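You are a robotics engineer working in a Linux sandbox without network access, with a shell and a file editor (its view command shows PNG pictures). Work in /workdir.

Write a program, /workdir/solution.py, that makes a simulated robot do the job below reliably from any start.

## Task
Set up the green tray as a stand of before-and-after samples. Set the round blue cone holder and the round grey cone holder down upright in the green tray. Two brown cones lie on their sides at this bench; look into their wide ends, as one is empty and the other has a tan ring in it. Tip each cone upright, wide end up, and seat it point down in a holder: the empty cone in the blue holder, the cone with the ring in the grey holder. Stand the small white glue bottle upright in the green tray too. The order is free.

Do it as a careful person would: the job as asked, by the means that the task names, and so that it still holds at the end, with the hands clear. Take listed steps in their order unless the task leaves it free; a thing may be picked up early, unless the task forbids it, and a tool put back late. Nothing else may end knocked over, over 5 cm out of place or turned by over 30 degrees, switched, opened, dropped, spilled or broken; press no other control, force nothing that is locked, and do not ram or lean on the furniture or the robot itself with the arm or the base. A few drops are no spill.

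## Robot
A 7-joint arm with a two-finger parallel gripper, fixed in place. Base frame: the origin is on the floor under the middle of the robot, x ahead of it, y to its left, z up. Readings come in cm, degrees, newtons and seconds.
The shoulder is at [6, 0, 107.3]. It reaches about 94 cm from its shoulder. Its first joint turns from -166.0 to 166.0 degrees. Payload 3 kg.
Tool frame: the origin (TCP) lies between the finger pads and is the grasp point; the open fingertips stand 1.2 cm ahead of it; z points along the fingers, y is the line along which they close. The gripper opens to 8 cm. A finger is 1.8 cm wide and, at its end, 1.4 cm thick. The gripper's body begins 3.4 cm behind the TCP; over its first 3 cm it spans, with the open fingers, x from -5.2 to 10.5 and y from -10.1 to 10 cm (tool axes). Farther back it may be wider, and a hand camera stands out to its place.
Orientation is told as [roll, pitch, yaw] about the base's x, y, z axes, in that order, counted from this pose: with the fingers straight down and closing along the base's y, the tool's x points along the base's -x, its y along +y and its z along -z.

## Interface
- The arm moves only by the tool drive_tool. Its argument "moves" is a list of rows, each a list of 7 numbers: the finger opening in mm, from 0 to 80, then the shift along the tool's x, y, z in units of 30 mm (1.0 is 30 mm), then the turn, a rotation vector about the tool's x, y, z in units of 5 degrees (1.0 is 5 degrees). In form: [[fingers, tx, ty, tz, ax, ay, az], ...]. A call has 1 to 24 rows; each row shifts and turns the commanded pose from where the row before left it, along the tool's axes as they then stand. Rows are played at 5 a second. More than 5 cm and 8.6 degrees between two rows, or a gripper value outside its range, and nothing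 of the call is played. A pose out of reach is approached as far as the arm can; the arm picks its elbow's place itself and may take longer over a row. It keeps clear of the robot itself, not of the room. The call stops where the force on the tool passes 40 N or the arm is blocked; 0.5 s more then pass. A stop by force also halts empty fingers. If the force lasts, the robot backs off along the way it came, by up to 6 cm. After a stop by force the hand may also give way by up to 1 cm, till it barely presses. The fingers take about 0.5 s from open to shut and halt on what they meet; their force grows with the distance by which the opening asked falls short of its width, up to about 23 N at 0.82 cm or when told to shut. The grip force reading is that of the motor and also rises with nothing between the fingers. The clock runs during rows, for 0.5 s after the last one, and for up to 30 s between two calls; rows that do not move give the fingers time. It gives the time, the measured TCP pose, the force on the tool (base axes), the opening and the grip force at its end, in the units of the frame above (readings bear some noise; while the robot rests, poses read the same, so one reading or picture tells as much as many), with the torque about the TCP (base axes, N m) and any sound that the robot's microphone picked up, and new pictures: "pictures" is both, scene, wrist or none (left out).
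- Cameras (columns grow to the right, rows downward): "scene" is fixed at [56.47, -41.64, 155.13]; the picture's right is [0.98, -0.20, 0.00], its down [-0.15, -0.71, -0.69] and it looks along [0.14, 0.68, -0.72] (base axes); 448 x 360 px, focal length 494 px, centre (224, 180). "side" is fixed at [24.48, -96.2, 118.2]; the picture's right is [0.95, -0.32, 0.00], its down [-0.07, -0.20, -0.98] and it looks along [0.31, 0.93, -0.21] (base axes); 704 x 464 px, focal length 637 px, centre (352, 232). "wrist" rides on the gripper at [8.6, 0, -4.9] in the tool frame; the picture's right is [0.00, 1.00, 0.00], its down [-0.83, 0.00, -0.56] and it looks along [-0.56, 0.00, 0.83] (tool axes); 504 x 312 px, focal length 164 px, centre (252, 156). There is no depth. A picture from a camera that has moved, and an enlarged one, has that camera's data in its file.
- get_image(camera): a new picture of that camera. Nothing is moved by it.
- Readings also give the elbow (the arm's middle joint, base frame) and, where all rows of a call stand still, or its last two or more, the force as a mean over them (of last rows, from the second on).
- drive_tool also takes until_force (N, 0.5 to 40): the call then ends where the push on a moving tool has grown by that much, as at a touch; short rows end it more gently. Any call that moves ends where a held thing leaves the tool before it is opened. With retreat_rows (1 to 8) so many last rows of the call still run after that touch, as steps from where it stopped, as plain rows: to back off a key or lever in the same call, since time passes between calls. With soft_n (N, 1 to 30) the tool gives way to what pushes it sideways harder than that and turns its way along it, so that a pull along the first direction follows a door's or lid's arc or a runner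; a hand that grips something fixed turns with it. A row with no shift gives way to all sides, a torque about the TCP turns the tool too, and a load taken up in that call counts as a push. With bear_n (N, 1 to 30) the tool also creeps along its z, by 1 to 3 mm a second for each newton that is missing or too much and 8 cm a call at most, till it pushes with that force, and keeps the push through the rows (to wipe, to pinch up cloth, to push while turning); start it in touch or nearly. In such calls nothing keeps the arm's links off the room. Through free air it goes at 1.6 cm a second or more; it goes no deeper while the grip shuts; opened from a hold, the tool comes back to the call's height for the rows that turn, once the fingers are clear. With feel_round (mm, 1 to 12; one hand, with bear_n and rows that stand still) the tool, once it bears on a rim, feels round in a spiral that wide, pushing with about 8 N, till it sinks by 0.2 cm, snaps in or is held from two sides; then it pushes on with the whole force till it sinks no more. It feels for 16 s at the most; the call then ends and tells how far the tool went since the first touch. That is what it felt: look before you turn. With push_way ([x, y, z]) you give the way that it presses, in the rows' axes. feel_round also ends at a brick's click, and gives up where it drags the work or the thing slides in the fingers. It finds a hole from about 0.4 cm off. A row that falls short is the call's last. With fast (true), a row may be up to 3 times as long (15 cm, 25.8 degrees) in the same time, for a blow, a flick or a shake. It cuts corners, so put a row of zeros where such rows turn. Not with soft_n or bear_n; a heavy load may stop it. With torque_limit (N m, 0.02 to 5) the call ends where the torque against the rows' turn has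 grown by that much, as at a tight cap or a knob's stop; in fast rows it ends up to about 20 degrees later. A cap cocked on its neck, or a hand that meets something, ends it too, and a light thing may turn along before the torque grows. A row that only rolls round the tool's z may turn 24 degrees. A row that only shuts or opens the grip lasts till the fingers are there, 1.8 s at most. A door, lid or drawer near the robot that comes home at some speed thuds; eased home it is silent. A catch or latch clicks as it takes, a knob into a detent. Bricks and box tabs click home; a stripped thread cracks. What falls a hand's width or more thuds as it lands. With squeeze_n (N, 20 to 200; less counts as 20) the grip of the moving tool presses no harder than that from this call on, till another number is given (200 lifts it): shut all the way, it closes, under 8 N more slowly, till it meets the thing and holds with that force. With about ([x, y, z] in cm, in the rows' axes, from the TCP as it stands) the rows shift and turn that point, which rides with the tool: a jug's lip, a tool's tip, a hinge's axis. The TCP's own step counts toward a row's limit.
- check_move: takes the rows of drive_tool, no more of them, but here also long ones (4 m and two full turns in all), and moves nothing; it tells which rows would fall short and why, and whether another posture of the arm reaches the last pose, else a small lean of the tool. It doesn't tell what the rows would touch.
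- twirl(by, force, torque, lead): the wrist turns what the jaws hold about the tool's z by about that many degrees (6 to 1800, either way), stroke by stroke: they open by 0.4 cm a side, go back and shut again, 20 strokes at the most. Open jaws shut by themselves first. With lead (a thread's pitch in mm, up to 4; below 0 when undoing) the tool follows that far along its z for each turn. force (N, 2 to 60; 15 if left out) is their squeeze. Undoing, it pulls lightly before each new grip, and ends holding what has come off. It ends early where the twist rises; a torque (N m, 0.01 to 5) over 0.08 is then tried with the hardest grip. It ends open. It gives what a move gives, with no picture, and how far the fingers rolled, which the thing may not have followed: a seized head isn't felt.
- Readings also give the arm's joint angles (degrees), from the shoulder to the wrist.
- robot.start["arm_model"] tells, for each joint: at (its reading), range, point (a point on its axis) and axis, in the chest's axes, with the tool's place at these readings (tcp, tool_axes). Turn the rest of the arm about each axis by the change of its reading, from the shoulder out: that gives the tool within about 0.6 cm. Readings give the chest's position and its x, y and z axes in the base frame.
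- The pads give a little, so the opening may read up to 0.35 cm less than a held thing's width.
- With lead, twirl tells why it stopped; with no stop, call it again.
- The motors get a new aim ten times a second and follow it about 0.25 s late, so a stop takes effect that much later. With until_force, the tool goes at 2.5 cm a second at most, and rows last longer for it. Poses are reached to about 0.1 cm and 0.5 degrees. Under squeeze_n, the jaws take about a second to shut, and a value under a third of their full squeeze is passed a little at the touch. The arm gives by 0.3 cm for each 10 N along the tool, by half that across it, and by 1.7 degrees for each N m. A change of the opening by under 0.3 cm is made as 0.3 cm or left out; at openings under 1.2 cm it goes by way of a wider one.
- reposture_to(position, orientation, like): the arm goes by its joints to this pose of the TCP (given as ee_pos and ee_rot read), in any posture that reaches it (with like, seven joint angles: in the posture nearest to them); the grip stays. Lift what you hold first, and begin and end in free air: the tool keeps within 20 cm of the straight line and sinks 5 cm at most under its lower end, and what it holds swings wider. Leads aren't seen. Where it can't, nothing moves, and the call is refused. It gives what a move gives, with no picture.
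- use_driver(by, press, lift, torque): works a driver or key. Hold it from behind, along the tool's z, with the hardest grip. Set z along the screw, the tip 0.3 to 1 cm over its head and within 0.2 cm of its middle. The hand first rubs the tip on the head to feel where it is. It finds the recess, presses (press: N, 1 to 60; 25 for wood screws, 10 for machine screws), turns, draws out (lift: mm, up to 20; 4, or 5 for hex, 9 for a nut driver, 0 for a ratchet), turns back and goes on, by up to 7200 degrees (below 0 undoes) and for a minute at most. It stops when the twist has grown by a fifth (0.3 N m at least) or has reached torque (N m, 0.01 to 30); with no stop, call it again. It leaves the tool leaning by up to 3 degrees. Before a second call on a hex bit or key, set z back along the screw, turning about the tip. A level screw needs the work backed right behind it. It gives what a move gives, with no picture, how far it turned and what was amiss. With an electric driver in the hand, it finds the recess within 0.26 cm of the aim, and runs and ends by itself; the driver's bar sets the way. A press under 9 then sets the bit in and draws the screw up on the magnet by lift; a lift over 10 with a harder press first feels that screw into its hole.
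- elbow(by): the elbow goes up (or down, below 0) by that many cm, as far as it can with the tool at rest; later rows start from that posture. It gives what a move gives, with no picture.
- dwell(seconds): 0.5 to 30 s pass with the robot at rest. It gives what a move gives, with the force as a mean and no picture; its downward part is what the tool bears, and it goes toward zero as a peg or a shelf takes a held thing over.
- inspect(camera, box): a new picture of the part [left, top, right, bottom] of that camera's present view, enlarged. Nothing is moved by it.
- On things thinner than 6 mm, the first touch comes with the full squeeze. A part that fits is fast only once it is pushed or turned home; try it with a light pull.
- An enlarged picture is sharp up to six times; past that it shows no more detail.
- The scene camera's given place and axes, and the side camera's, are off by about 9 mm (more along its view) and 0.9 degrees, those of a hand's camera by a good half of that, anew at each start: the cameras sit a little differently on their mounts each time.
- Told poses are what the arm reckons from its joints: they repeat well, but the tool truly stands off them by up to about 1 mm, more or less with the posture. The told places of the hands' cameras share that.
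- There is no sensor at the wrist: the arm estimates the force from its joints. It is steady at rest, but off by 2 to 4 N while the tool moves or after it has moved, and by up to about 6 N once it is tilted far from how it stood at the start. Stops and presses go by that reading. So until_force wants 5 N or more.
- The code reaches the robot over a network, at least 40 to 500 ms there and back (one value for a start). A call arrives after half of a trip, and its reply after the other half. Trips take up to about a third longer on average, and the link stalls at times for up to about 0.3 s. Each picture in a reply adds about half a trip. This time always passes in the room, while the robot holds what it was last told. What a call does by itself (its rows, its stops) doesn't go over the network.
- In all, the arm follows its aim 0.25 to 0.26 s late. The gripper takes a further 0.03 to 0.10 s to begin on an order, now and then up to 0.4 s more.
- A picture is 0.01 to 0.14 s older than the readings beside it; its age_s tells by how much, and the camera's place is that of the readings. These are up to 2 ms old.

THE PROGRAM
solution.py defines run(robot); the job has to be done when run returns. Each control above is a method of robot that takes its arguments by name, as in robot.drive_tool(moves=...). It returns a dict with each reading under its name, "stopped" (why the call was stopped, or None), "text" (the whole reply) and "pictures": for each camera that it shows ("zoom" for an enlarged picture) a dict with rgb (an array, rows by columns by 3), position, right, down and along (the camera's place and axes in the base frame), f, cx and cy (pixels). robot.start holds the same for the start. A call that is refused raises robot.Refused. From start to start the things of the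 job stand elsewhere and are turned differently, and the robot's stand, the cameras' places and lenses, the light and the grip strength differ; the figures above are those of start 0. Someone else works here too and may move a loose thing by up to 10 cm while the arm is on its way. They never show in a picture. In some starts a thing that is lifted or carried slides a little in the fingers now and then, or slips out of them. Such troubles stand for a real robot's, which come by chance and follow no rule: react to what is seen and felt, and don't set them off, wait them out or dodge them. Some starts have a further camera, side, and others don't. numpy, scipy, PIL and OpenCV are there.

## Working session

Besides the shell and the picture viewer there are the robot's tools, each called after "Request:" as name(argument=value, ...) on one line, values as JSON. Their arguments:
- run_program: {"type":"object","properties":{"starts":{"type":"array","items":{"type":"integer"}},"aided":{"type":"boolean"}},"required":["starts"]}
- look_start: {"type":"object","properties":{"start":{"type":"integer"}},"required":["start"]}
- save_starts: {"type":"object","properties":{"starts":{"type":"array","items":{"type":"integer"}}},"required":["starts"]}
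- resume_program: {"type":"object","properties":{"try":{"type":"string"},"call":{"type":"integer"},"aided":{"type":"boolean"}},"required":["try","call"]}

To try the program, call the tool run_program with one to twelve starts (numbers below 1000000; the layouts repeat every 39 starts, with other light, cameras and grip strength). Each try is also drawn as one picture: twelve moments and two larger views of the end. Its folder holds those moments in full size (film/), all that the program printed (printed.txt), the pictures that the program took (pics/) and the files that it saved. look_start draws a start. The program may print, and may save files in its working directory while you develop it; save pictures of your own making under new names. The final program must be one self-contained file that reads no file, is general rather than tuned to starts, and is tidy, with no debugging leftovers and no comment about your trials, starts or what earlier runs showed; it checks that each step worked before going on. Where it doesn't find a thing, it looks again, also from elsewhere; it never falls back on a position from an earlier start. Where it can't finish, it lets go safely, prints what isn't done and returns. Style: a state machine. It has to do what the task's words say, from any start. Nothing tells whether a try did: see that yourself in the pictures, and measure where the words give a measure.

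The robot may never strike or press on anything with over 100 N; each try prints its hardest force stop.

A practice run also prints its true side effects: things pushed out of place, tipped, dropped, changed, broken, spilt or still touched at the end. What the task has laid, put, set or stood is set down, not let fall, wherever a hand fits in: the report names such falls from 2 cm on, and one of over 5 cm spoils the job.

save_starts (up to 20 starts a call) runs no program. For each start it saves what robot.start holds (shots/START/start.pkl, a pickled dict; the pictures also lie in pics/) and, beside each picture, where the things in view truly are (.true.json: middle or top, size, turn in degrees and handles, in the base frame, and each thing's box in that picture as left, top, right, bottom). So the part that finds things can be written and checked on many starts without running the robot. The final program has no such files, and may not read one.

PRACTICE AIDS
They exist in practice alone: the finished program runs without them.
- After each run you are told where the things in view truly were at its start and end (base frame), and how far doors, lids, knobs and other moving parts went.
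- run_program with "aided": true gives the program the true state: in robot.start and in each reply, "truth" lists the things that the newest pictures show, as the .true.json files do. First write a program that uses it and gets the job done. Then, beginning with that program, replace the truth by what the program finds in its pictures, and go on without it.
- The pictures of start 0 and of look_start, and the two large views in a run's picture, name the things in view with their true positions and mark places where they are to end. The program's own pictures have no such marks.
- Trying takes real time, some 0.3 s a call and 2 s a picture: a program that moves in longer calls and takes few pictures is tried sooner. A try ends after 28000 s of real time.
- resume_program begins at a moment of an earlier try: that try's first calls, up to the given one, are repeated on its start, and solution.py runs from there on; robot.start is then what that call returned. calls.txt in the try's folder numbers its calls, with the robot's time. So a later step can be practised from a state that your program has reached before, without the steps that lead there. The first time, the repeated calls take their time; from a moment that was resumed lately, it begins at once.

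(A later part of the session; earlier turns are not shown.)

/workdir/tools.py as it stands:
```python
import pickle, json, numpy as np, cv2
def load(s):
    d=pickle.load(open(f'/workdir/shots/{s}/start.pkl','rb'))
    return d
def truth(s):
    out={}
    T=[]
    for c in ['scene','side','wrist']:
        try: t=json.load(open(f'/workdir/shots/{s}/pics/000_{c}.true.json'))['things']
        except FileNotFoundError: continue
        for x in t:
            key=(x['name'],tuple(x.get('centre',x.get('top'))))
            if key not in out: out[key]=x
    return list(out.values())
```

View /workdir/v/scenes0.png

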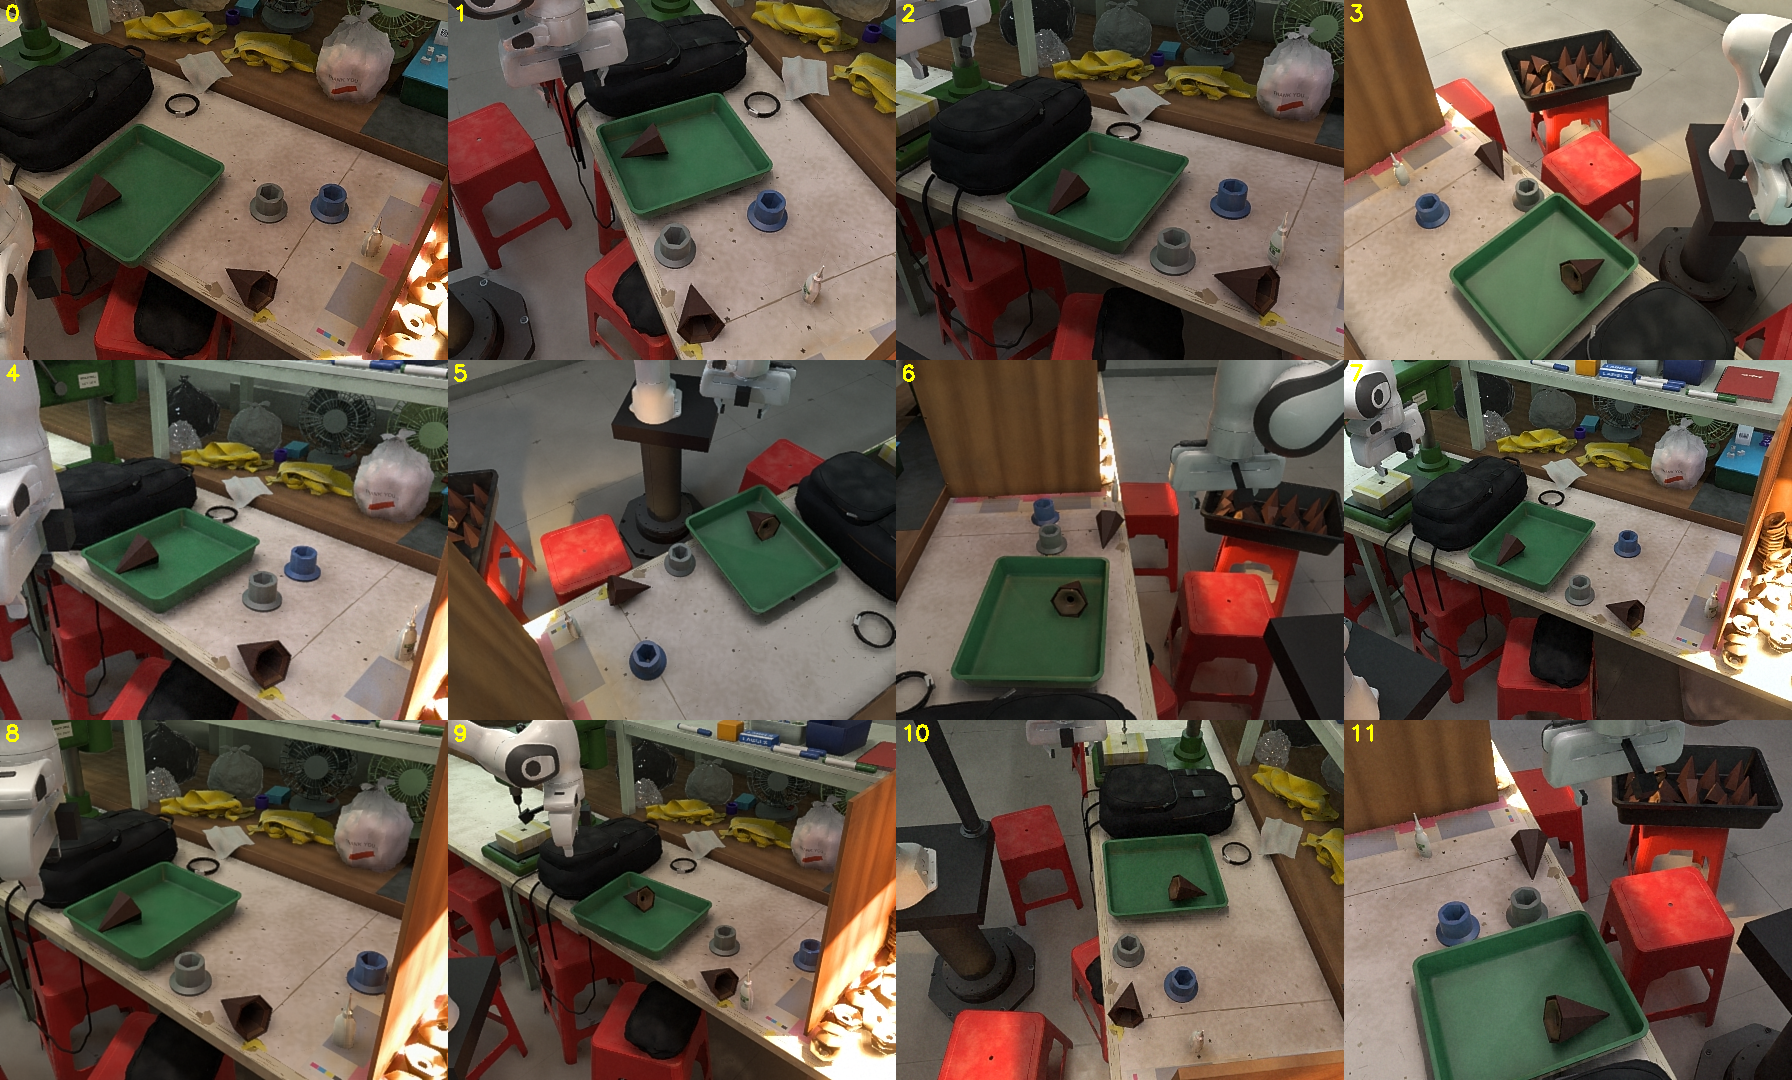

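View /workdir/v/scenes1.png

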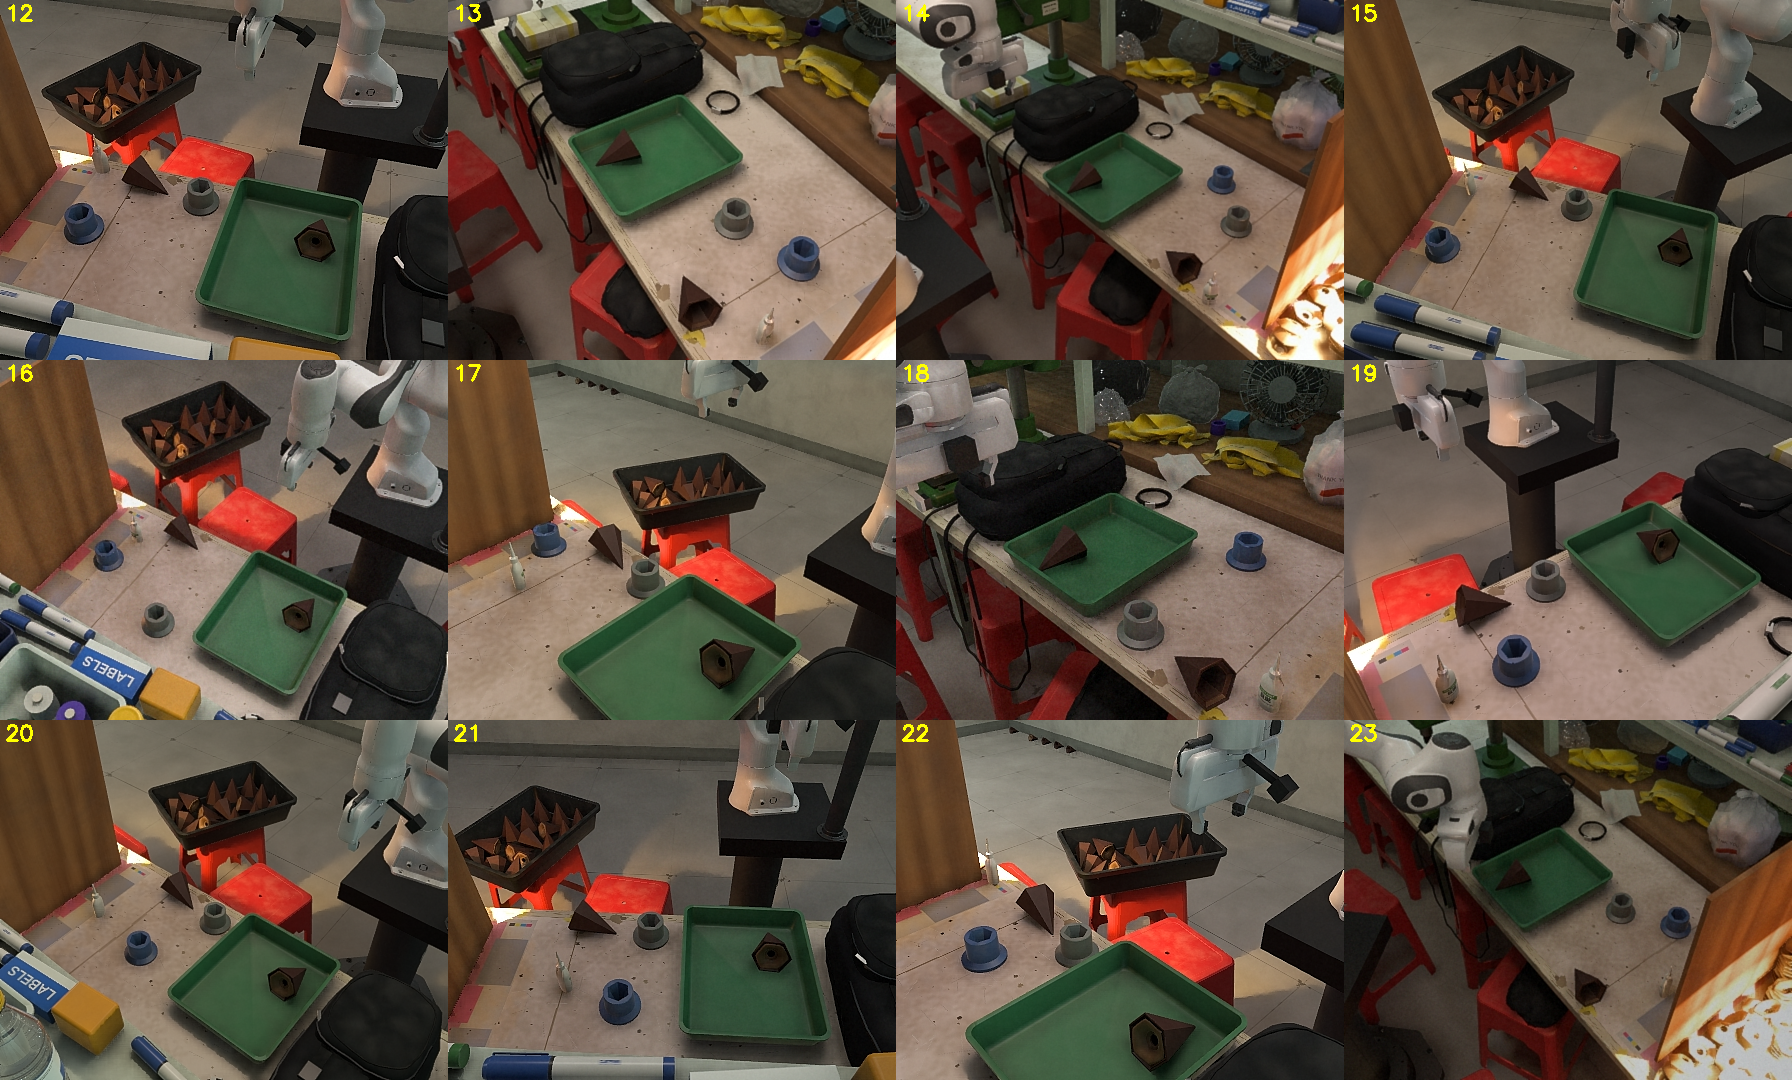

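View /workdir/v/scenes2.png

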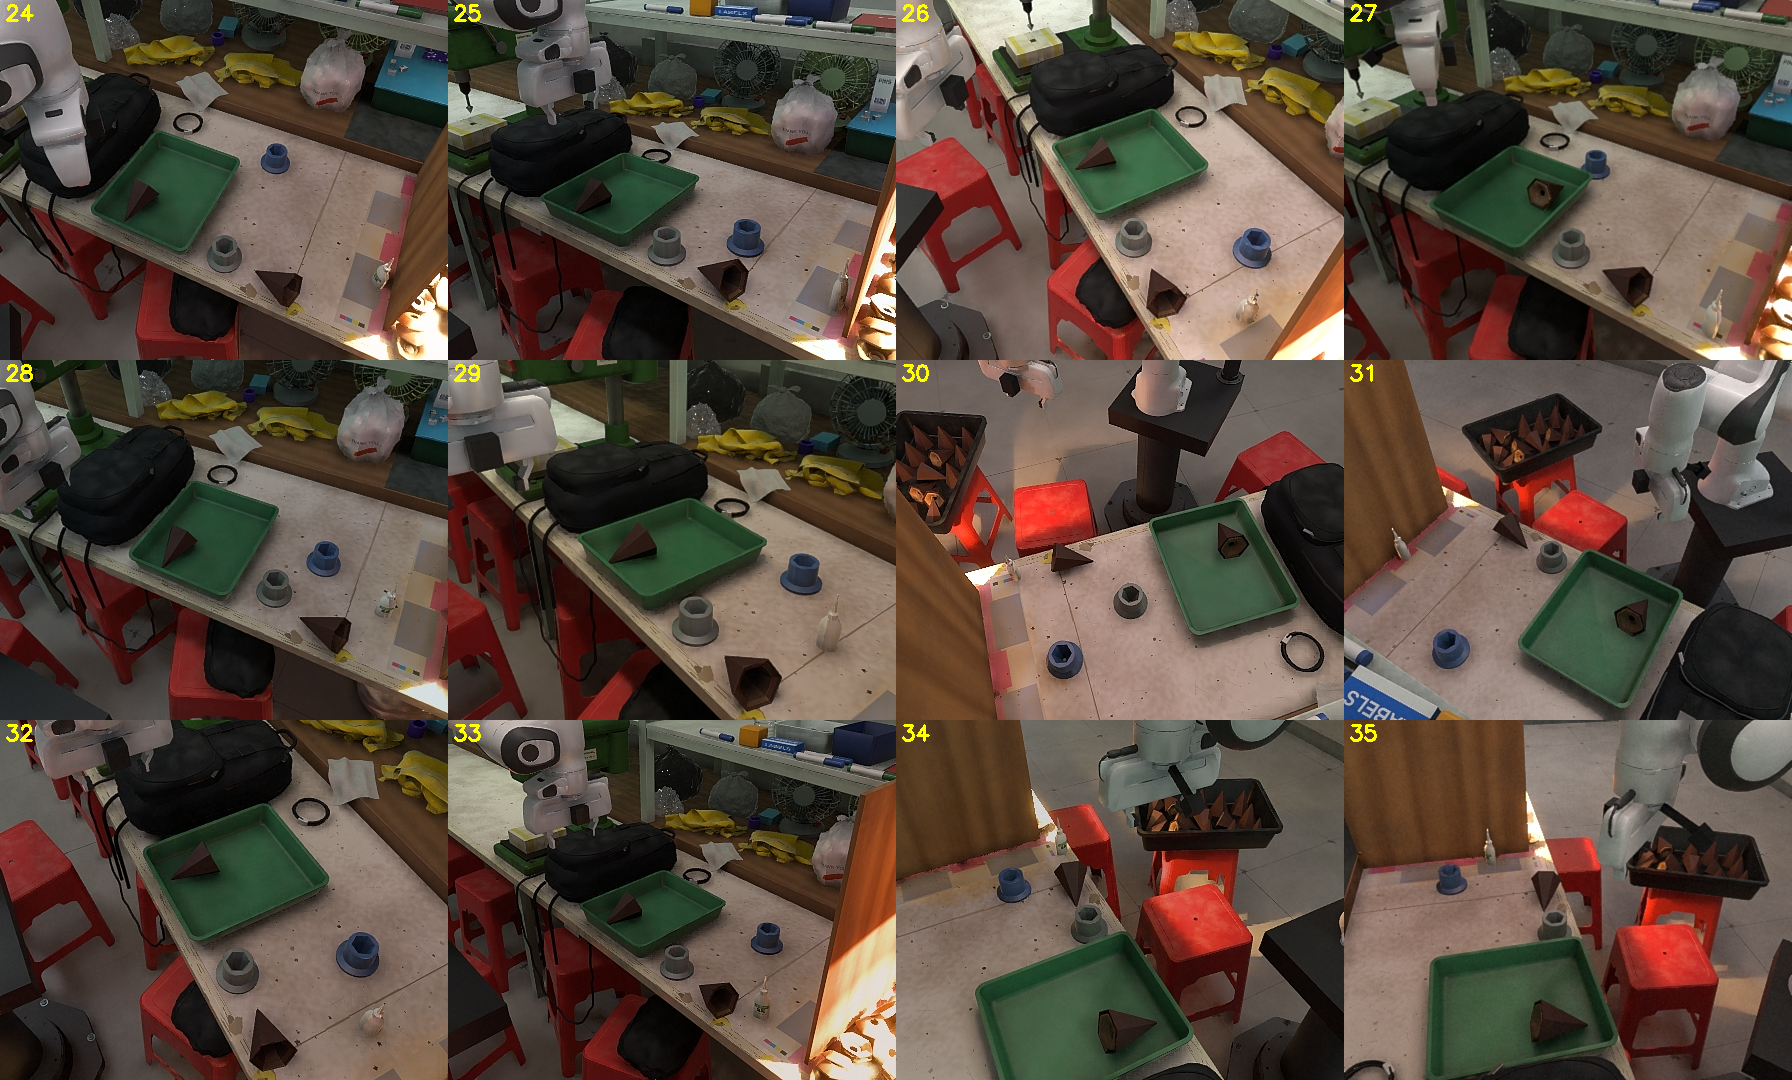

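```bash
cd /workdir; python3 -c "
from tools import *
for s in range(39):
    d=load(s); m=d['arm_model']
    P=np.array(m['point']); sh=P[1]+np.array(d['chest position'])
    o=[]
    for t in truth(s):
        if t['name'] in('glue bottle','blue cone holder','grey cone holder','brown cone','finished cone'):
            c=np.array(t.get('centre',t.get('top')),float)
            if 'holder' in t['name']: c[2]=79
            o.append('%s %.1f/%.1f'%(t['name'][:5],np.linalg.norm((c-sh)[:2]),np.linalg.norm(c-sh)))
    print(s,sh.round(1),np.round([np.linalg.norm(P[3]-P[1]),np.linalg.norm(P[5]-P[3]),np.linalg.norm(np.array(m['tcp'])-P[5])],2),np.round(m['at']),sorted(o), d['pictures']['side']['position'])
"

```

```text
0 [  6.    0.  107.3] [32.66 39.27 22.5 ] [-16. -31.  -1. 149.  -1.  62. -17.] ['blue  89.0/93.3', 'brown 64.9/71.7', 'finis 49.3/57.8', 'glue  90.6/94.5', 'grey  77.7/82.7'] [ 24.48 -96.2  118.2 ]
1 [  6.   -0.  107.3] [32.66 39.28 22.5 ] [ 85.  -0.   0. 130.  -0.  50.  86.] ['blue  85.5/90.0', 'brown 71.3/77.6', 'finis 63.7/70.5', 'glue  90.8/94.7', 'grey  66.7/72.5'] [ 80.4  -29.77 126.28]
2 [  6.    0.  107.3] [32.66 39.28 22.5 ] [ 53. -17.  45. 131.  14.  63.  90.] ['blue  81.4/86.2', 'brown 67.2/73.8', 'finis 58.7/66.0', 'glue  77.3/81.9', 'grey  62.2/68.3'] [139.61 -25.83 146.55]
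3 [  6.    0.  107.3] [32.66 39.27 22.5 ] [ 66. -29.   0. 158.   0.  51.  66.] ['blue  80.9/85.7', 'brown 64.9/71.7', 'finis 54.5/62.3', 'glue  88.2/92.2', 'grey  57.8/64.3'] [ 37.91 -55.99 116.45]
4 [  6.    0.  107.3] [32.66 39.28 22.49] [ -7. -25.  -1. 155.  -1.  50.  -8.] ['blue  84.8/89.4', 'brown 64.9/71.7', 'finis 54.6/62.3', 'glue  90.2/94.1', 'grey  72.0/77.4'] [ -1.51  56.92 115.61]
5 [  6.   -0.  107.3] [32.66 39.28 22.49] [ 44. -13.   1. 144.   0.  49.  45.] ['blue  89.6/93.9', 'brown 73.0/79.1', 'finis 59.9/67.0', 'glue  84.3/88.5', 'grey  65.4/71.3'] [ 71.39 -50.07 123.67]
6 [  6.   -0.  107.3] [32.66 39.28 22.49] [ 58. -19.   1. 154.   0.  45.  59.] ['blue  87.0/91.5', 'brown 67.2/73.8', 'finis 65.6/72.2', 'glue  77.1/81.7', 'grey  78.4/83.4'] [ 67.75  -9.56 118.3 ]
7 [  6.   -0.  107.3] [32.66 39.28 22.49] [ 82.  -9.  29. 126.   5.  62. 108.] ['blue  85.1/89.7', 'brown 67.2/73.8', 'finis 58.7/66.0', 'glue  88.2/92.2', 'grey  62.2/68.3'] [ 76.07 -83.96 154.5 ]
8 [  6.    0.  107.3] [32.66 39.27 22.49] [  3. -27.   0. 146.   0.  61.   3.] ['blue  91.2/95.5', 'brown 64.9/71.8', 'finis 54.6/62.3', 'glue  81.0/85.4', 'grey  59.2/65.6'] [  8.07 -84.43 121.55]
9 [  6.    0.  107.3] [32.66 39.28 22.49] [ 38. -20.   1. 145.   0.  55.  39.] ['blue  90.2/94.5', 'brown 64.9/71.8', 'finis 61.9/68.8', 'glue  71.1/76.0', 'grey  72.0/77.4'] [ 23.35 -47.31 118.08]
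10 [  6.    0.  107.3] [32.66 39.28 22.49] [125.   4. -14. 124.   1.  52. 111.] ['blue  81.0/85.8', 'brown 71.3/77.6', 'finis 80.5/86.0', 'glue  88.1/92.1', 'grey  66.7/72.5'] [ 75.1    2.03 110.26]
11 [  6.   -0.  107.3] [32.66 39.28 22.49] [ 64.  -3.   1. 128.   0.  55.  65.] ['blue  77.7/82.7', 'brown 67.2/73.8', 'finis 58.7/66.0', 'glue  90.1/94.0', 'grey  65.3/71.1'] [ 71.03  -6.76 104.51]
12 [  6.    0.  107.3] [32.65 39.28 22.49] [ 62. -14.   1. 144.   1.  50.  63.] ['blue  84.4/89.0', 'brown 67.2/73.8', 'finis 58.7/66.0', 'glue  74.2/79.0', 'grey  62.2/68.3'] [ 95.03  20.51 120.09]
13 [  6.   -0.  107.3] [32.66 39.27 22.5 ] [ 79. -16.  29. 140.  10.  55. 102.] ['blue  87.7/92.1', 'brown 67.2/73.8', 'finis 58.7/66.0', 'glue  79.8/84.2', 'grey  77.1/82.2'] [107.36 -19.63 121.83]
14 [  6.   -0.  107.3] [32.66 39.28 22.49] [ 71. -28.  30. 145.  16.  61.  90.] ['blue  89.9/94.2', 'brown 67.2/73.8', 'finis 55.6/63.2', 'glue  73.1/77.9', 'grey  85.6/90.2'] [ 61.46 -11.37 114.25]
15 [  6.    0.  107.3] [32.66 39.28 22.49] [ 13. -26.   2. 144.   1.  62.  14.] ['blue  91.0/95.3', 'brown 64.9/71.7', 'finis 54.5/62.3', 'glue  78.8/83.3', 'grey  59.2/65.6'] [ 48.1  -64.56 106.24]
16 [  6.    0.  107.3] [32.65 39.28 22.49] [ 69. -16.   0. 148.   0.  47.  69.] ['blue  88.6/93.0', 'brown 67.2/73.8', 'finis 58.7/66.0', 'glue  79.7/84.1', 'grey  85.4/89.9'] [ 89.36   6.25 106.1 ]
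17 [  6.   -0.  107.3] [32.66 39.28 22.49] [ 39. -17.  -0. 142.  -0.  56.  39.] ['blue  82.0/86.8', 'brown 67.2/73.8', 'finis 58.7/66.0', 'glue  86.9/90.9', 'grey  62.2/68.3'] [ 94.27   5.2  110.02]
18 [  6.    0.  107.3] [32.66 39.28 22.49] [ 75. -25.   2. 151.   1.  54.  76.] ['blue  90.3/94.6', 'brown 67.2/73.8', 'finis 58.7/66.0', 'glue  76.6/81.2', 'grey  62.2/68.3'] [ 90.41 -71.82 137.11]
19 [  6.    0.  107.3] [32.66 39.28 22.49] [ 45.   0.   1. 131.  -0.  49.  46.] ['blue  83.9/88.5', 'brown 71.3/77.6', 'finis 63.7/70.5', 'glue  88.7/92.7', 'grey  66.7/72.5'] [ 89.78  14.84 114.42]
20 [  6.    0.  107.3] [32.66 39.28 22.49] [ 72. -30.  16. 150.   9.  59.  81.] ['blue  82.2/87.0', 'brown 67.2/73.8', 'finis 58.7/66.0', 'glue  89.1/93.1', 'grey  62.2/68.3'] [ 74.59  -3.1  117.35]
21 [  6.    0.  107.3] [32.66 39.28 22.49] [ 72. -29.  16. 145.   9.  63.  82.] ['blue  85.0/89.6', 'brown 71.3/77.6', 'finis 63.7/70.5', 'glue  86.3/90.4', 'grey  66.7/72.5'] [ 73.3    0.98 107.55]
22 [  6.    0.  107.3] [32.66 39.28 22.49] [ 74. -20.   0. 148.   0.  52.  74.] ['blue  78.3/83.2', 'brown 67.2/73.8', 'finis 58.7/66.0', 'glue  80.7/85.0', 'grey  62.2/68.3'] [ 65.6  -53.19 112.57]
23 [  6.    0.  107.3] [32.65 39.27 22.49] [ 32. -13.   1. 146.   0.  47.  33.] ['blue  90.9/95.2', 'brown 64.9/71.7', 'finis 54.6/62.3', 'glue  84.1/88.3', 'grey  78.2/83.1'] [ 42.07 -86.41 116.53]
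24 [  6.   -0.  107.3] [32.66 39.28 22.49] [ 35. -23.   1. 141.   0.  63.  35.] ['blue  88.8/93.2', 'brown 64.9/71.7', 'finis 54.6/62.4', 'glue  86.5/90.6', 'grey  59.2/65.6'] [ 49.86 -91.7  125.58]
25 [  6.    0.  107.3] [32.66 39.28 22.49] [ 81.  -1.   1. 125.   0.  55.  82.] ['blue  78.3/83.3', 'brown 67.2/73.8', 'finis 58.7/66.0', 'glue  86.0/90.1', 'grey  62.2/68.3'] [ 75.94 -85.47 140.88]
26 [  6.   -0.  107.3] [32.66 39.28 22.49] [ 59. -50. -31. 155. -24.  72.  46.] ['blue  88.6/93.0', 'brown 69.0/75.4', 'finis 59.6/66.8', 'glue  85.5/89.6', 'grey  63.7/69.7'] [ 55.46  94.52 121.21]
27 [  6.   -0.  107.3] [32.66 39.27 22.49] [ 44. -12.   1. 132.   0.  60.  45.] ['blue  83.1/87.7', 'brown 64.9/71.7', 'finis 67.1/73.5', 'glue  77.2/81.7', 'grey  59.2/65.6'] [ 70.81 -95.42 116.2 ]
28 [  6.   -0.  107.3] [32.66 39.28 22.49] [ 65. -10.  44. 139.   9.  48. 103.] ['blue  80.3/85.2', 'brown 67.2/73.8', 'finis 58.7/66.0', 'glue  81.9/86.2', 'grey  65.5/71.3'] [ 86.99 -36.5  114.26]
29 [  6.   -0.  107.3] [32.66 39.28 22.49] [ 65. -27.   1. 151.   1.  56.  66.] ['blue  90.7/95.0', 'brown 71.4/77.6', 'finis 63.7/70.5', 'glue  86.8/90.9', 'grey  66.7/72.5'] [142.77 -31.19 122.46]
30 [  6.    0.  107.3] [32.66 39.28 22.5 ] [ 34. -20. -57. 143. -22.  50.  -7.] ['blue  87.9/92.3', 'brown 65.0/71.8', 'finis 55.9/63.5', 'glue  74.3/79.0', 'grey  72.1/77.4'] [-11.95  57.59 121.36]
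31 [  6.    0.  107.3] [32.66 39.27 22.49] [ 32. -14.   0. 150.   0.  45.  32.] ['blue  90.5/94.9', 'brown 65.0/71.8', 'finis 54.6/62.4', 'glue  93.6/97.4', 'grey  59.2/65.6'] [ 51.17 -60.2  122.64]
32 [  6.    0.  107.3] [32.66 39.27 22.49] [ 60. -11.  30. 134.   7.  56.  86.] ['blue  85.0/89.5', 'brown 67.2/73.8', 'finis 58.7/66.0', 'glue  84.8/88.9', 'grey  62.2/68.3'] [ 74.93  -1.21 105.18]
33 [  6.   -0.  107.3] [32.66 39.27 22.49] [ 72. -13.  13. 138.   4.  55.  83.] ['blue  86.7/91.2', 'brown 67.2/73.8', 'finis 58.7/66.0', 'glue  76.9/81.5', 'grey  62.2/68.3'] [ 77.77 -79.78 134.11]
34 [  6.   -0.  107.3] [32.66 39.28 22.49] [ 64.  -8.   0. 131.   0.  57.  64.] ['blue  81.4/86.1', 'brown 67.2/73.8', 'finis 58.7/66.0', 'glue  75.3/80.0', 'grey  62.2/68.3'] [123.16  -5.85 117.16]
35 [  6.    0.  107.3] [32.66 39.28 22.49] [ 27. -19.   2. 142.   1.  57.  29.] ['blue  89.7/94.1', 'brown 64.9/71.7', 'finis 54.6/62.4', 'glue  86.9/91.0', 'grey  57.9/64.5'] [ 30.48 -51.34 121.69]
36 [  6.    0.  107.3] [32.66 39.29 22.5 ] [ 34. -26.   0. 145.   0.  61.  34.] ['blue  91.0/95.3', 'brown 67.2/73.8', 'finis 58.7/66.0', 'glue  86.1/90.2', 'grey  62.2/68.3'] [ 83.1   -3.15 112.35]
37 [  6.   -0.  107.3] [32.66 39.28 22.49] [ 66.  -8.   1. 126.   0.  62.  67.] ['blue  81.4/86.2', 'brown 67.2/73.8', 'finis 58.7/66.0', 'glue  89.7/93.7', 'grey  62.2/68.3'] [ 58.26 -13.39 117.43]
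38 [  6.   -0.  107.3] [32.66 39.27 22.5 ] [ 62. -25.  39. 151.  20.  51.  85.] ['blue  90.9/95.2', 'brown 67.2/73.8', 'finis 58.7/66.0', 'glue  83.7/87.9', 'grey  62.2/68.3'] [ 91.59 -33.52 131.11]
```

```bash
cd /workdir; python3 -c "
from tools import *
ims=[]
for s in [0,3,6,17,19,24]:
    im=load(s)['pictures']['side']['rgb'][:,:,::-1].copy()
    im=cv2.resize(im,(704,464))
    cv2.putText(im,str(s),(5,20),0,0.7,(0,255,255),2)
    ims.append(im)
cv2.imwrite(f'v/sides.png',np.vstack([np.hstack(ims[i*2:i*2+2]) for i in range(3)]))
"
```

```text
(no output)
```

View /workdir/v/sides.png

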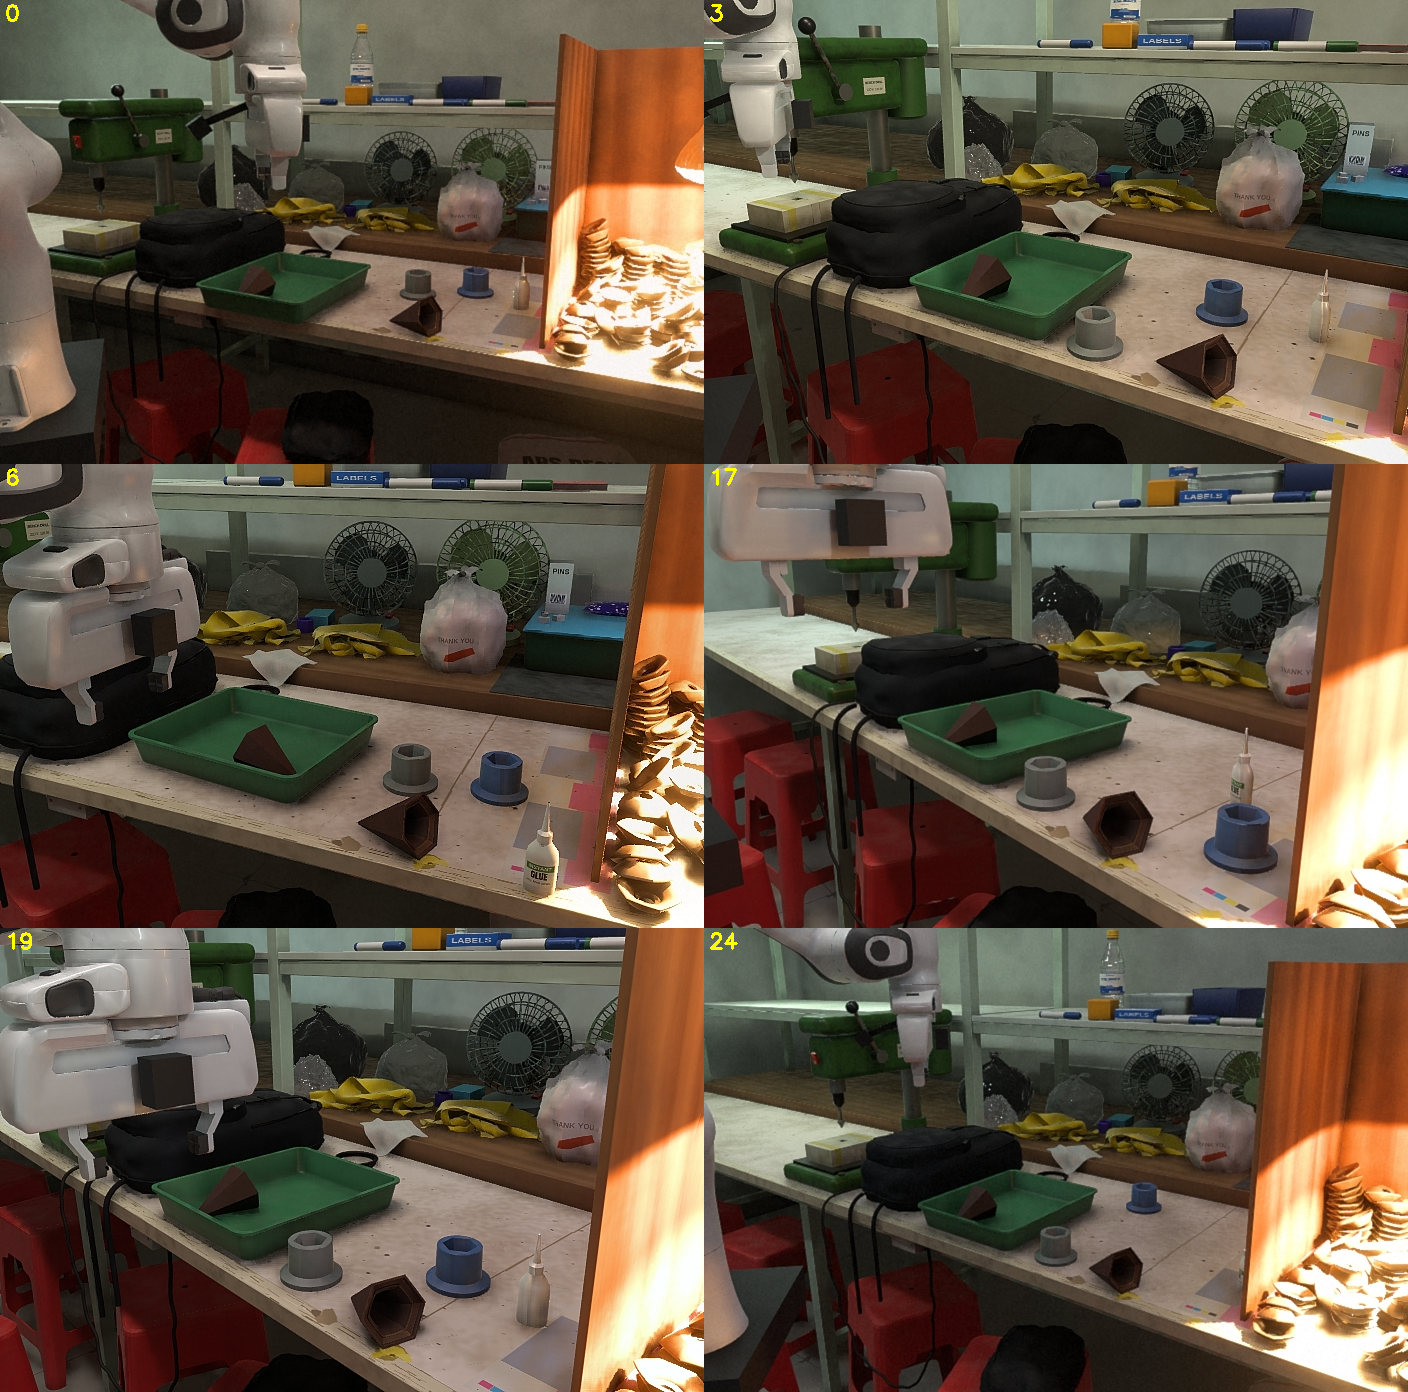

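```bash
cd /workdir; mkdir -p exp; cat > exp/base.py <<'E'
import numpy as np, pickle, json
from scipy.spatial.transform import Rotation as Rot
R0=np.diag([-1.,1,-1])
def rpy2R(r): return Rot.from_euler('xyz',r,degrees=True).as_matrix()@R0
def R2rpy(R): return Rot.from_matrix(R@R0).as_euler('xyz',degrees=True)
def unit(v): v=np.array(v,float); return v/np.linalg.norm(v)
def frame(z,xh):
    z=unit(z); x=unit(np.array(xh,float)-z*np.dot(xh,z)); return np.column_stack([x,np.cross(z,x),z])
def tilted(az,tilt,spin=0):
    "tool z leans outward along az by tilt; spin=0 camera on the near/lower side"
    return Rot.from_euler('z',az,degrees=True).as_matrix()@Rot.from_euler('y',-tilt,degrees=True).as_matrix()@Rot.from_euler('z',spin,degrees=True).as_matrix()@R0
class A:
    def __init__(s,robot):
        s.r=robot; s.g=80; s.upd(robot.start); s.n=0
    def upd(s,o):
        s.o=o
        if 'ee_pos' in o: s.p=np.array(o['ee_pos'],float); s.R=rpy2R(o['ee_rot']); s.q=np.array(o['joint angles'])
        return o
    def rows(s,p,R,step=3.0,ang=7.0,p0=None,Ra=None):
        p0=s.p if p0 is None else p0; Ra=s.R if Ra is None else Ra
        rv=Rot.from_matrix(Ra.T@R).as_rotvec(); d=np.array(p)-p0
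        n=int(max(1,np.ceil(np.linalg.norm(d)/step),np.ceil(np.degrees(np.linalg.norm(rv))/ang)))
        out=[]
        for i in range(n):
            Ri=Ra@Rot.from_rotvec(rv*i/n).as_matrix()
            out.append([s.g,*(Ri.T@d/n/3),*(np.degrees(rv)/n/5)])
        return [[float(x) for x in r] for r in out]
    def go(s,p,R=None,step=3.0,ang=7.0,**kw):
        R=s.R if R is None else R
        rows=s.rows(p,R,step,ang)
        while rows:
            o=s.upd(s.r.drive_tool(moves=rows[:24],**kw)); rows=rows[24:]
            if o['stopped']: print('STOP',o['stopped']); break
        e=np.degrees(np.linalg.norm(Rot.from_matrix(s.R.T@R).as_rotvec()))
        print('go',np.round(p,1),'err',np.round(s.p-p,2),round(e,1),'q',s.q,'F',o['ft_force'],'open',o['opening'],'t',o['time_s'])
        return o
    def grip(s,g,**kw):
        s.g=g; o=s.upd(s.r.drive_tool(moves=[[g,0,0,0,0,0,0]]*2,**kw)); print('grip',g,o['opening'],o['grip_force'],o['ft_force'],o['stopped']); return o
    def save(s,name,pic,extra=None):
        pickle.dump(dict(pic=pic,p=s.p,R=s.R,q=s.q,extra=extra),open(name+'.pkl','wb'))
    def pic(s,cam,name=None):
        o=s.r.get_image(camera=cam); pic=o['pictures'][cam]
        if name: s.save(name,pic,o.get('truth'))
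        return pic
    def zoom(s,cam,X,rad,name=None,pic=None):
        pic=pic or s.pic(cam)
        d=np.array(X)-pic['position']; z=d@pic['along']
        u=pic['cx']+pic['f']*(d@pic['right'])/z; v=pic['cy']+pic['f']*(d@pic['down'])/z; r=pic['f']*rad/z
        H,W=pic['rgb'].shape[:2]
        box=[int(max(0,u-r)),int(max(0,v-r)),int(min(W,u+r)),int(min(H,v+r))]
        o=s.r.inspect(camera=cam,box=box); zp=o['pictures']['zoom']
        print('zoom',cam,box,{k:(v.shape if k=='rgb' else v) for k,v in zp.items()})
        if name: s.save(name,zp,o.get('truth'))
        return zp
def find(tr,name):
    for t in tr:
        if t['name']==name: return t
def things(robot):
    t=robot.start['truth']
    return t['things'] if isinstance(t,dict) else t
E
cat > exp/e1.py <<'E'
def run(robot):
    a=A(robot); print(type(robot.start['truth']), robot.start['truth'])
    T=things(robot)
    P={n:np.array(find(T,n).get('centre',find(T,n).get('top')),float) for n in ['brown cone','finished cone','blue cone holder','grey cone holder','glue bottle']}
    P['blue cone holder'][2]=P['grey cone holder'][2]=77.6
    for cam in ['scene','side']:
        pic=robot.start['pictures'][cam]
        for n,X in P.items():
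            a.zoom(cam,X,7,f'{cam}_{n[:4]}',pic)
    # wrist views
    def view(X,az,tilt,dist,name,rad=7,spin=0):
        R=tilted(az,tilt,spin); al=R@np.array([-.5624,0,.8268]); cam=X-al*dist
        p=cam-R@np.array([8.6,0,-4.9]); a.go(p,R); pic=a.pic('wrist',name+'_full'); a.zoom('wrist',X,rad,name,pic)
    view(P['grey cone holder'],60,-34,22,'grey_top',5)
    view(P['finished cone'],85,-34,25,'fin_top')
    view(P['brown cone'],60,-34,22,'brown_top')
    print(a.o['text'])
E
cat exp/base.py exp/e1.py > solution.py
```

```text
(no output)
```

Request:
run_program(starts=[17], aided=true)

```text
start 17: the program ran to its end; ended at 10 s after 19 calls; force stops 0; side effects: none; picture: runs/003_start17/film.png
truly, at the start (base frame, cm): cone holder middle [58.9, 62.7, 77.6], turned 19.0 degrees; green packing tray top [13.0, 66.0, 75.4], turned 0.0 degrees; cone holder middle [33.0, 56.0, 77.6], turned 0.0 degrees; brown cone middle [45.2, 54.6, 76.8], turned 75.0 degrees; blue cone holder top [58.9, 62.7, 75.5], turned 19.0 degrees; finished cone middle [7.6, 58.7, 77.2], turned 175.0 degrees; grey cone holder top [33.0, 56.0, 75.5], turned 0.0 degrees; glue bottle middle [51.3, 74.1, 80.4], turned -21.0 degrees
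truly, at the end (base frame, cm): cone holder middle [58.9, 62.7, 77.6], turned 19.0 degrees; green packing tray top [13.0, 66.0, 75.4], turned 0.0 degrees; cone holder middle [33.0, 56.0, 77.6], turned 0.0 degrees; brown cone middle [45.2, 54.6, 76.8], turned 75.0 degrees; blue cone holder top [58.9, 62.7, 75.5], turned 19.0 degrees; finished cone middle [7.6, 58.7, 77.2], turned 175.0 degrees; grey cone holder top [33.0, 56.0, 75.5], turned 0.0 degrees; glue bottle middle [51.3, 74.1, 80.4], turned -21.0 degrees; green packing tray middle [13.0, 66.0, 77.5], turned 0.0 degrees; tan ring middle [73.6, 58.5, 77.5], turned -117.0 degrees; tan ring middle [74.0, 56.6, 77.1], turned -74.0 degrees; tan ring middle [74.0, 63.5, 77.3], turned -169.0 degrees; tan ring middle [74.3, 63.9, 75.8], turned -62.0 degrees; tan ring middle [74.0, 70.1, 78.4], turned -160.0 degrees; tan ring middle [74.6, 53.6, 75.8], turned 169.0 degrees; tan ring middle [74.0, 70.1, 77.2], turned -158.0 degrees
[ 0.1886, -0.1599, -0.9689]), 'along': array([-0.739 ,  0.6266, -0.2473]), 'f': 2328.8, 'cx': -342.2, 'cy': -281.3, 'age_s': 0.091, 'rgb': (464, 704, 3)}
zoom side [293, 267, 397, 372] {'position': array([ 94.27,   5.2 , 110.02]), 'right': array([0.6467, 0.7627, 0.    ]), 'down': array([ 0.1886, -0.1599, -0.9689]), 'along': array([-0.739 ,  0.6266, -0.2473]), 'f': 2816.8, 'cx': 382.9, 'cy': -154.7, 'age_s': 0.047, 'rgb': (464, 704, 3)}
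zoom side [489, 251, 598, 360] {'position': array([ 94.27,   5.2 , 110.02]), 'right': array([0.6467, 0.7627, 0.    ]), 'down': array([ 0.1886, -0.1599, -0.9689]), 'along': array([-0.739 ,  0.6266, -0.2473]), 'f': 2713.4, 'cx': -463.2, 'cy': -80.9, 'age_s': 0.061, 'rgb': (464, 704, 3)}
go [35.2 59.7 90.7] err [0.01 0.04 0.03] 0.3 q [ 57.5  60.5  12.5  46.6  -7.3 107.1   6.8] F [0.0, -1.2, 3.0] open 8.01 t 3.8
zoom wrist [214, 117, 289, 193] {'position': array([32.9 , 55.89, 99.44]), 'right': array([-0.8672,  0.498 ,  0.0018]), 'down': array([0.498 , 0.8671, 0.0082]), 'along': array([ 0.0026,  0.008 , -1.    ]), 'f': 673.7, 'cx': 254.1, 'cy': 160.1, 'age_s': 0.035, 'rgb': (312, 504, 3)}
go [ 8.  63.  93.3] err [-0.03  0.07  0.05] 0.4 q [ 74.4  49.2  21.2  65.2 -11.  102.2   9.8] F [2.2, -1.0, 1.0] open 8.01 t 6.5
zoom wrist [205, 110, 297, 202] {'position': array([  7.54,  58.66, 102.2 ]), 'right': array([-0.9958,  0.0915,  0.0043]), 'down': array([ 0.0915,  0.9958, -0.0019]), 'along': array([-0.0044, -0.0015, -1.    ]), 'f': 556.5, 'cx': 255.4, 'cy': 156.0, 'age_s': 0.034, 'rgb': (312, 504, 3)}
go [47.4 58.3 89.9] err [-9.37  1.12  0.76] 5.9 q [ 59.6  71.2  10.3  26.9 -10.8 116.3  -1.9] F [0.5, 0.0, 2.6] open 8.01 t 9.6
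zoom wrist [139, 125, 240, 227] {'position': array([36.19, 55.36, 99.45]), 'right': array([-9.138e-01,  4.063e-01,  4.000e-04]), 'down': array([0.4063, 0.9138, 0.0046]), 'along': array([ 0.0015,  0.0044, -1.    ]), 'f': 502.0, 'cx': 443.2, 'cy': 94.8, 'age_s': 0.053, 'rgb': (312, 504, 3)}
time_s: 9.6
ee_pos: [37.98, 59.45, 90.69]
ee_rot: [0.1, 33.9, 66.0]
ft_force: [0.5, 0.0, 2.6]
wrist_torque: [0.37, 0.24, -0.02]
opening: 8.01
grip_force: 0.0
joint angles: [59.6, 71.2, 10.3, 26.9, -10.8, 116.3, -1.9]
elbow: [21.2, 28.8, 109.79]
out of reach, approached as far as the arm can: row 11 (row 11: the arm is stretched; short by 1.0 cm and 1.0 degrees)
joints allow a turn about the tool's z of: [120.0, -210.0]
chest position: [0.0, -0.01, 107.29]
chest axes: [[1.0, -0.0001, 0.0], [0.0001, 1.0, 0.0], [0.0, 0.0, 1.0]]
```

```bash
cd /workdir; ls runs/003_start17 runs/003_start17/pics; head -c 2500 runs/003_start17/printed.txt; cat runs/003_start17/calls.txt
```

```text
runs/003_start17:
brown_top.pkl
brown_top_full.pkl
calls.txt
film
film.png
fin_top.pkl
fin_top_full.pkl
grey_top.pkl
grey_top_full.pkl
pics
printed.txt
scene_blue.pkl
scene_brow.pkl
scene_fini.pkl
scene_glue.pkl
scene_grey.pkl
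side_blue.pkl
side_brow.pkl
side_fini.pkl
side_glue.pkl
side_grey.pkl
solution.py

runs/003_start17/pics:
000_scene.json
000_scene.png
000_side.json
000_side.png
000_wrist.json
000_wrist.png
001_zoom.json
001_zoom.png
002_zoom.json
002_zoom.png
003_zoom.json
003_zoom.png
004_zoom.json
004_zoom.png
005_zoom.json
005_zoom.png
006_zoom.json
006_zoom.png
007_zoom.json
007_zoom.png
008_zoom.json
008_zoom.png
009_zoom.json
009_zoom.png
010_zoom.json
010_zoom.png
012_wrist.json
012_wrist.png
013_zoom.json
013_zoom.png
016_wrist.json
016_wrist.png
017_zoom.json
017_zoom.png
019_wrist.json
019_wrist.png
020_zoom.json
020_zoom.png
<class 'list'> [{'name': 'cone holder', 'centre': [58.9, 62.7, 77.6], 'size': [8.4, 8.0, 5.2], 'yaw': 19.0, 'tilt': 0, 'foot_top_z': [75.0, 80.2]}, {'name': 'green packing tray', 'top': [13.0, 66.0, 75.4], 'size': [22.8, 27.8], 'yaw': 0.0}, {'name': 'cone holder', 'centre': [33.0, 56.0, 77.6], 'size': [8.4, 8.0, 5.2], 'yaw': 0.0, 'tilt': 0, 'foot_top_z': [75.0, 80.2]}, {'name': 'brown cone', 'centre': [45.2, 54.6, 76.8], 'size': [8.2, 7.1, 9.9], 'yaw': 75.0, 'tilt': 71, 'foot_top_z': [71.8, 81.7]}, {'name': 'blue cone holder', 'top': [58.9, 62.7, 75.5], 'size': [3.6, 3.6], 'yaw': 19.0}, {'name': 'finished cone', 'centre': [7.6, 58.7, 77.2], 'size': [8.2, 7.1, 9.9], 'yaw': 175.0, 'tilt': 71, 'foot_top_z': [72.2, 82.1]}, {'name': 'grey cone holder', 'top': [33.0, 56.0, 75.5], 'size': [3.6, 3.6], 'yaw': 0.0}, {'name': 'glue bottle', 'centre': [51.3, 74.1, 80.4], 'size': [3.4, 2.3, 10.8], 'yaw': -21.0, 'tilt': 0, 'foot_top_z': [75.0, 85.8]}]
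zoom scene [129, 163, 193, 227] {'position': array([-19.76,  99.89, 133.69]), 'right': array([-0.7052, -0.709 ,  0.    ]), 'down': array([-0.3976,  0.3955, -0.8279]), 'along': array([ 0.587 , -0.5839, -0.5608]), 'f': 2490.3, 'cx': 578.4, 'cy': 95.6, 'age_s': 0.097, 'rgb': (360, 448, 3)}
zoom scene [241, 257, 328, 344] {'position': array([-19.76,  99.89, 133.69]), 'right': array([-0.7052, -0.709 ,  0.    ]), 'down': array([-0.3976,  0.3955, -0.8279]), 'along': array([ 0.587 , -0.5839, -0.5608]), 'f': 1832.0, 'cx': -26.3, 'cy': -318.6, 'age_s': 0.1, 'rgb': (360, 448, 3)}
zoom scene [63, 150, 125, 213] {'position': array([-19.76,  99.89, 133.69]), 'right': array([-0.7052, -0.709 ,  0.    ]), 'down': array([-0.3976,  0.3955, -0.8279]), 'along': array([ 0.587 , -0.5839, -0.5608]), 'f': 2529.8, 'cx': 966.9, 'cy': 171.4, 'age_s': 0.047, 'rgb': (360, 448, 3)}
zoom scene [158, 185, 228, 255] {'position': array([-19.76,  99.89, 133.69]), 'right': array([-0.7052, -0.709 ,  0.    ]), 'down': array([-0.3976,  0.3955, -0.8279]), 'along': array([ 0.587 , -0.5839, -0.5608]), 'f': 2276.9, 'cx': 383.4, 'cy': -25.7, 'age_s': 0.107, 'rgb': (360, 448, 3)}
zoom scene [25, 173, 97, 244] {'position': array([-19.76,  99.89, 133.69]), 'right': array([-0.7052, -0.709 ,  0.    ]), 'down': array([-0.3976,  0.3955, -0.8279]), 'along': array([ 0.587 , -0.5839, -0.5608]), 'f': 2244.8, 'cx': 1050.5, 'cy': 35.5, 'age_s': 0.054, 'rgb': (360, 448, 3)}
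zoom side [343, 299, 461, 418] {'position': array([ 94.27,   5.2 , 110.02]), 'right': array([0.6467, 0.7627,1 0.1 s inspect
2 0.1 s inspect
3 0.2 s inspect
4 0.3 s inspect
5 0.4 s inspect
6 0.5 s inspect
7 0.5 s inspect
8 0.6 s inspect
9 0.7 s inspect
10 0.8 s inspect
11 3.8 s drive_tool
12 3.9 s get_image
13 3.9 s inspect
14 6.5 s drive_tool
15 6.6 s get_image
16 6.6 s inspect
17 9.6 s drive_tool
18 9.7 s get_image
19 9.8 s inspect
```

```bash
cd /workdir; cat >> tools.py <<'E'
def montage(files,out,cols=3,size=None,label=True):
    ims=[]
    for f in files:
        im=cv2.imread(f) if isinstance(f,str) else f
        if size: 
            k=min(size[0]/im.shape[1],size[1]/im.shape[0]); im=cv2.resize(im,None,fx=k,fy=k,interpolation=cv2.INTER_AREA if k<1 else cv2.INTER_CUBIC)
        if label and isinstance(f,str): cv2.putText(im,f.split('/')[-1],(5,15),0,0.5,(0,255,255),1)
        ims.append(im)
    H=max(i.shape[0] for i in ims); W=max(i.shape[1] for i in ims)
    rows=(len(ims)+cols-1)//cols
    M=np.zeros((rows*H,cols*W,3),np.uint8)
    for i,im in enumerate(ims): M[i//cols*H:i//cols*H+im.shape[0],i%cols*W:i%cols*W+im.shape[1]]=im
    cv2.imwrite(out,M)
E
python3 -c "
from tools import *
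r='runs/003_start17/pics/'
montage([r+f for f in ['002_zoom.png','006_zoom.png','009_zoom.png','010_zoom.png','013_zoom.png','017_zoom.png','012_wrist.png','016_wrist.png','020_zoom.png']],'v/a.png',3,(600,420))"
```

```text
(no output)
```

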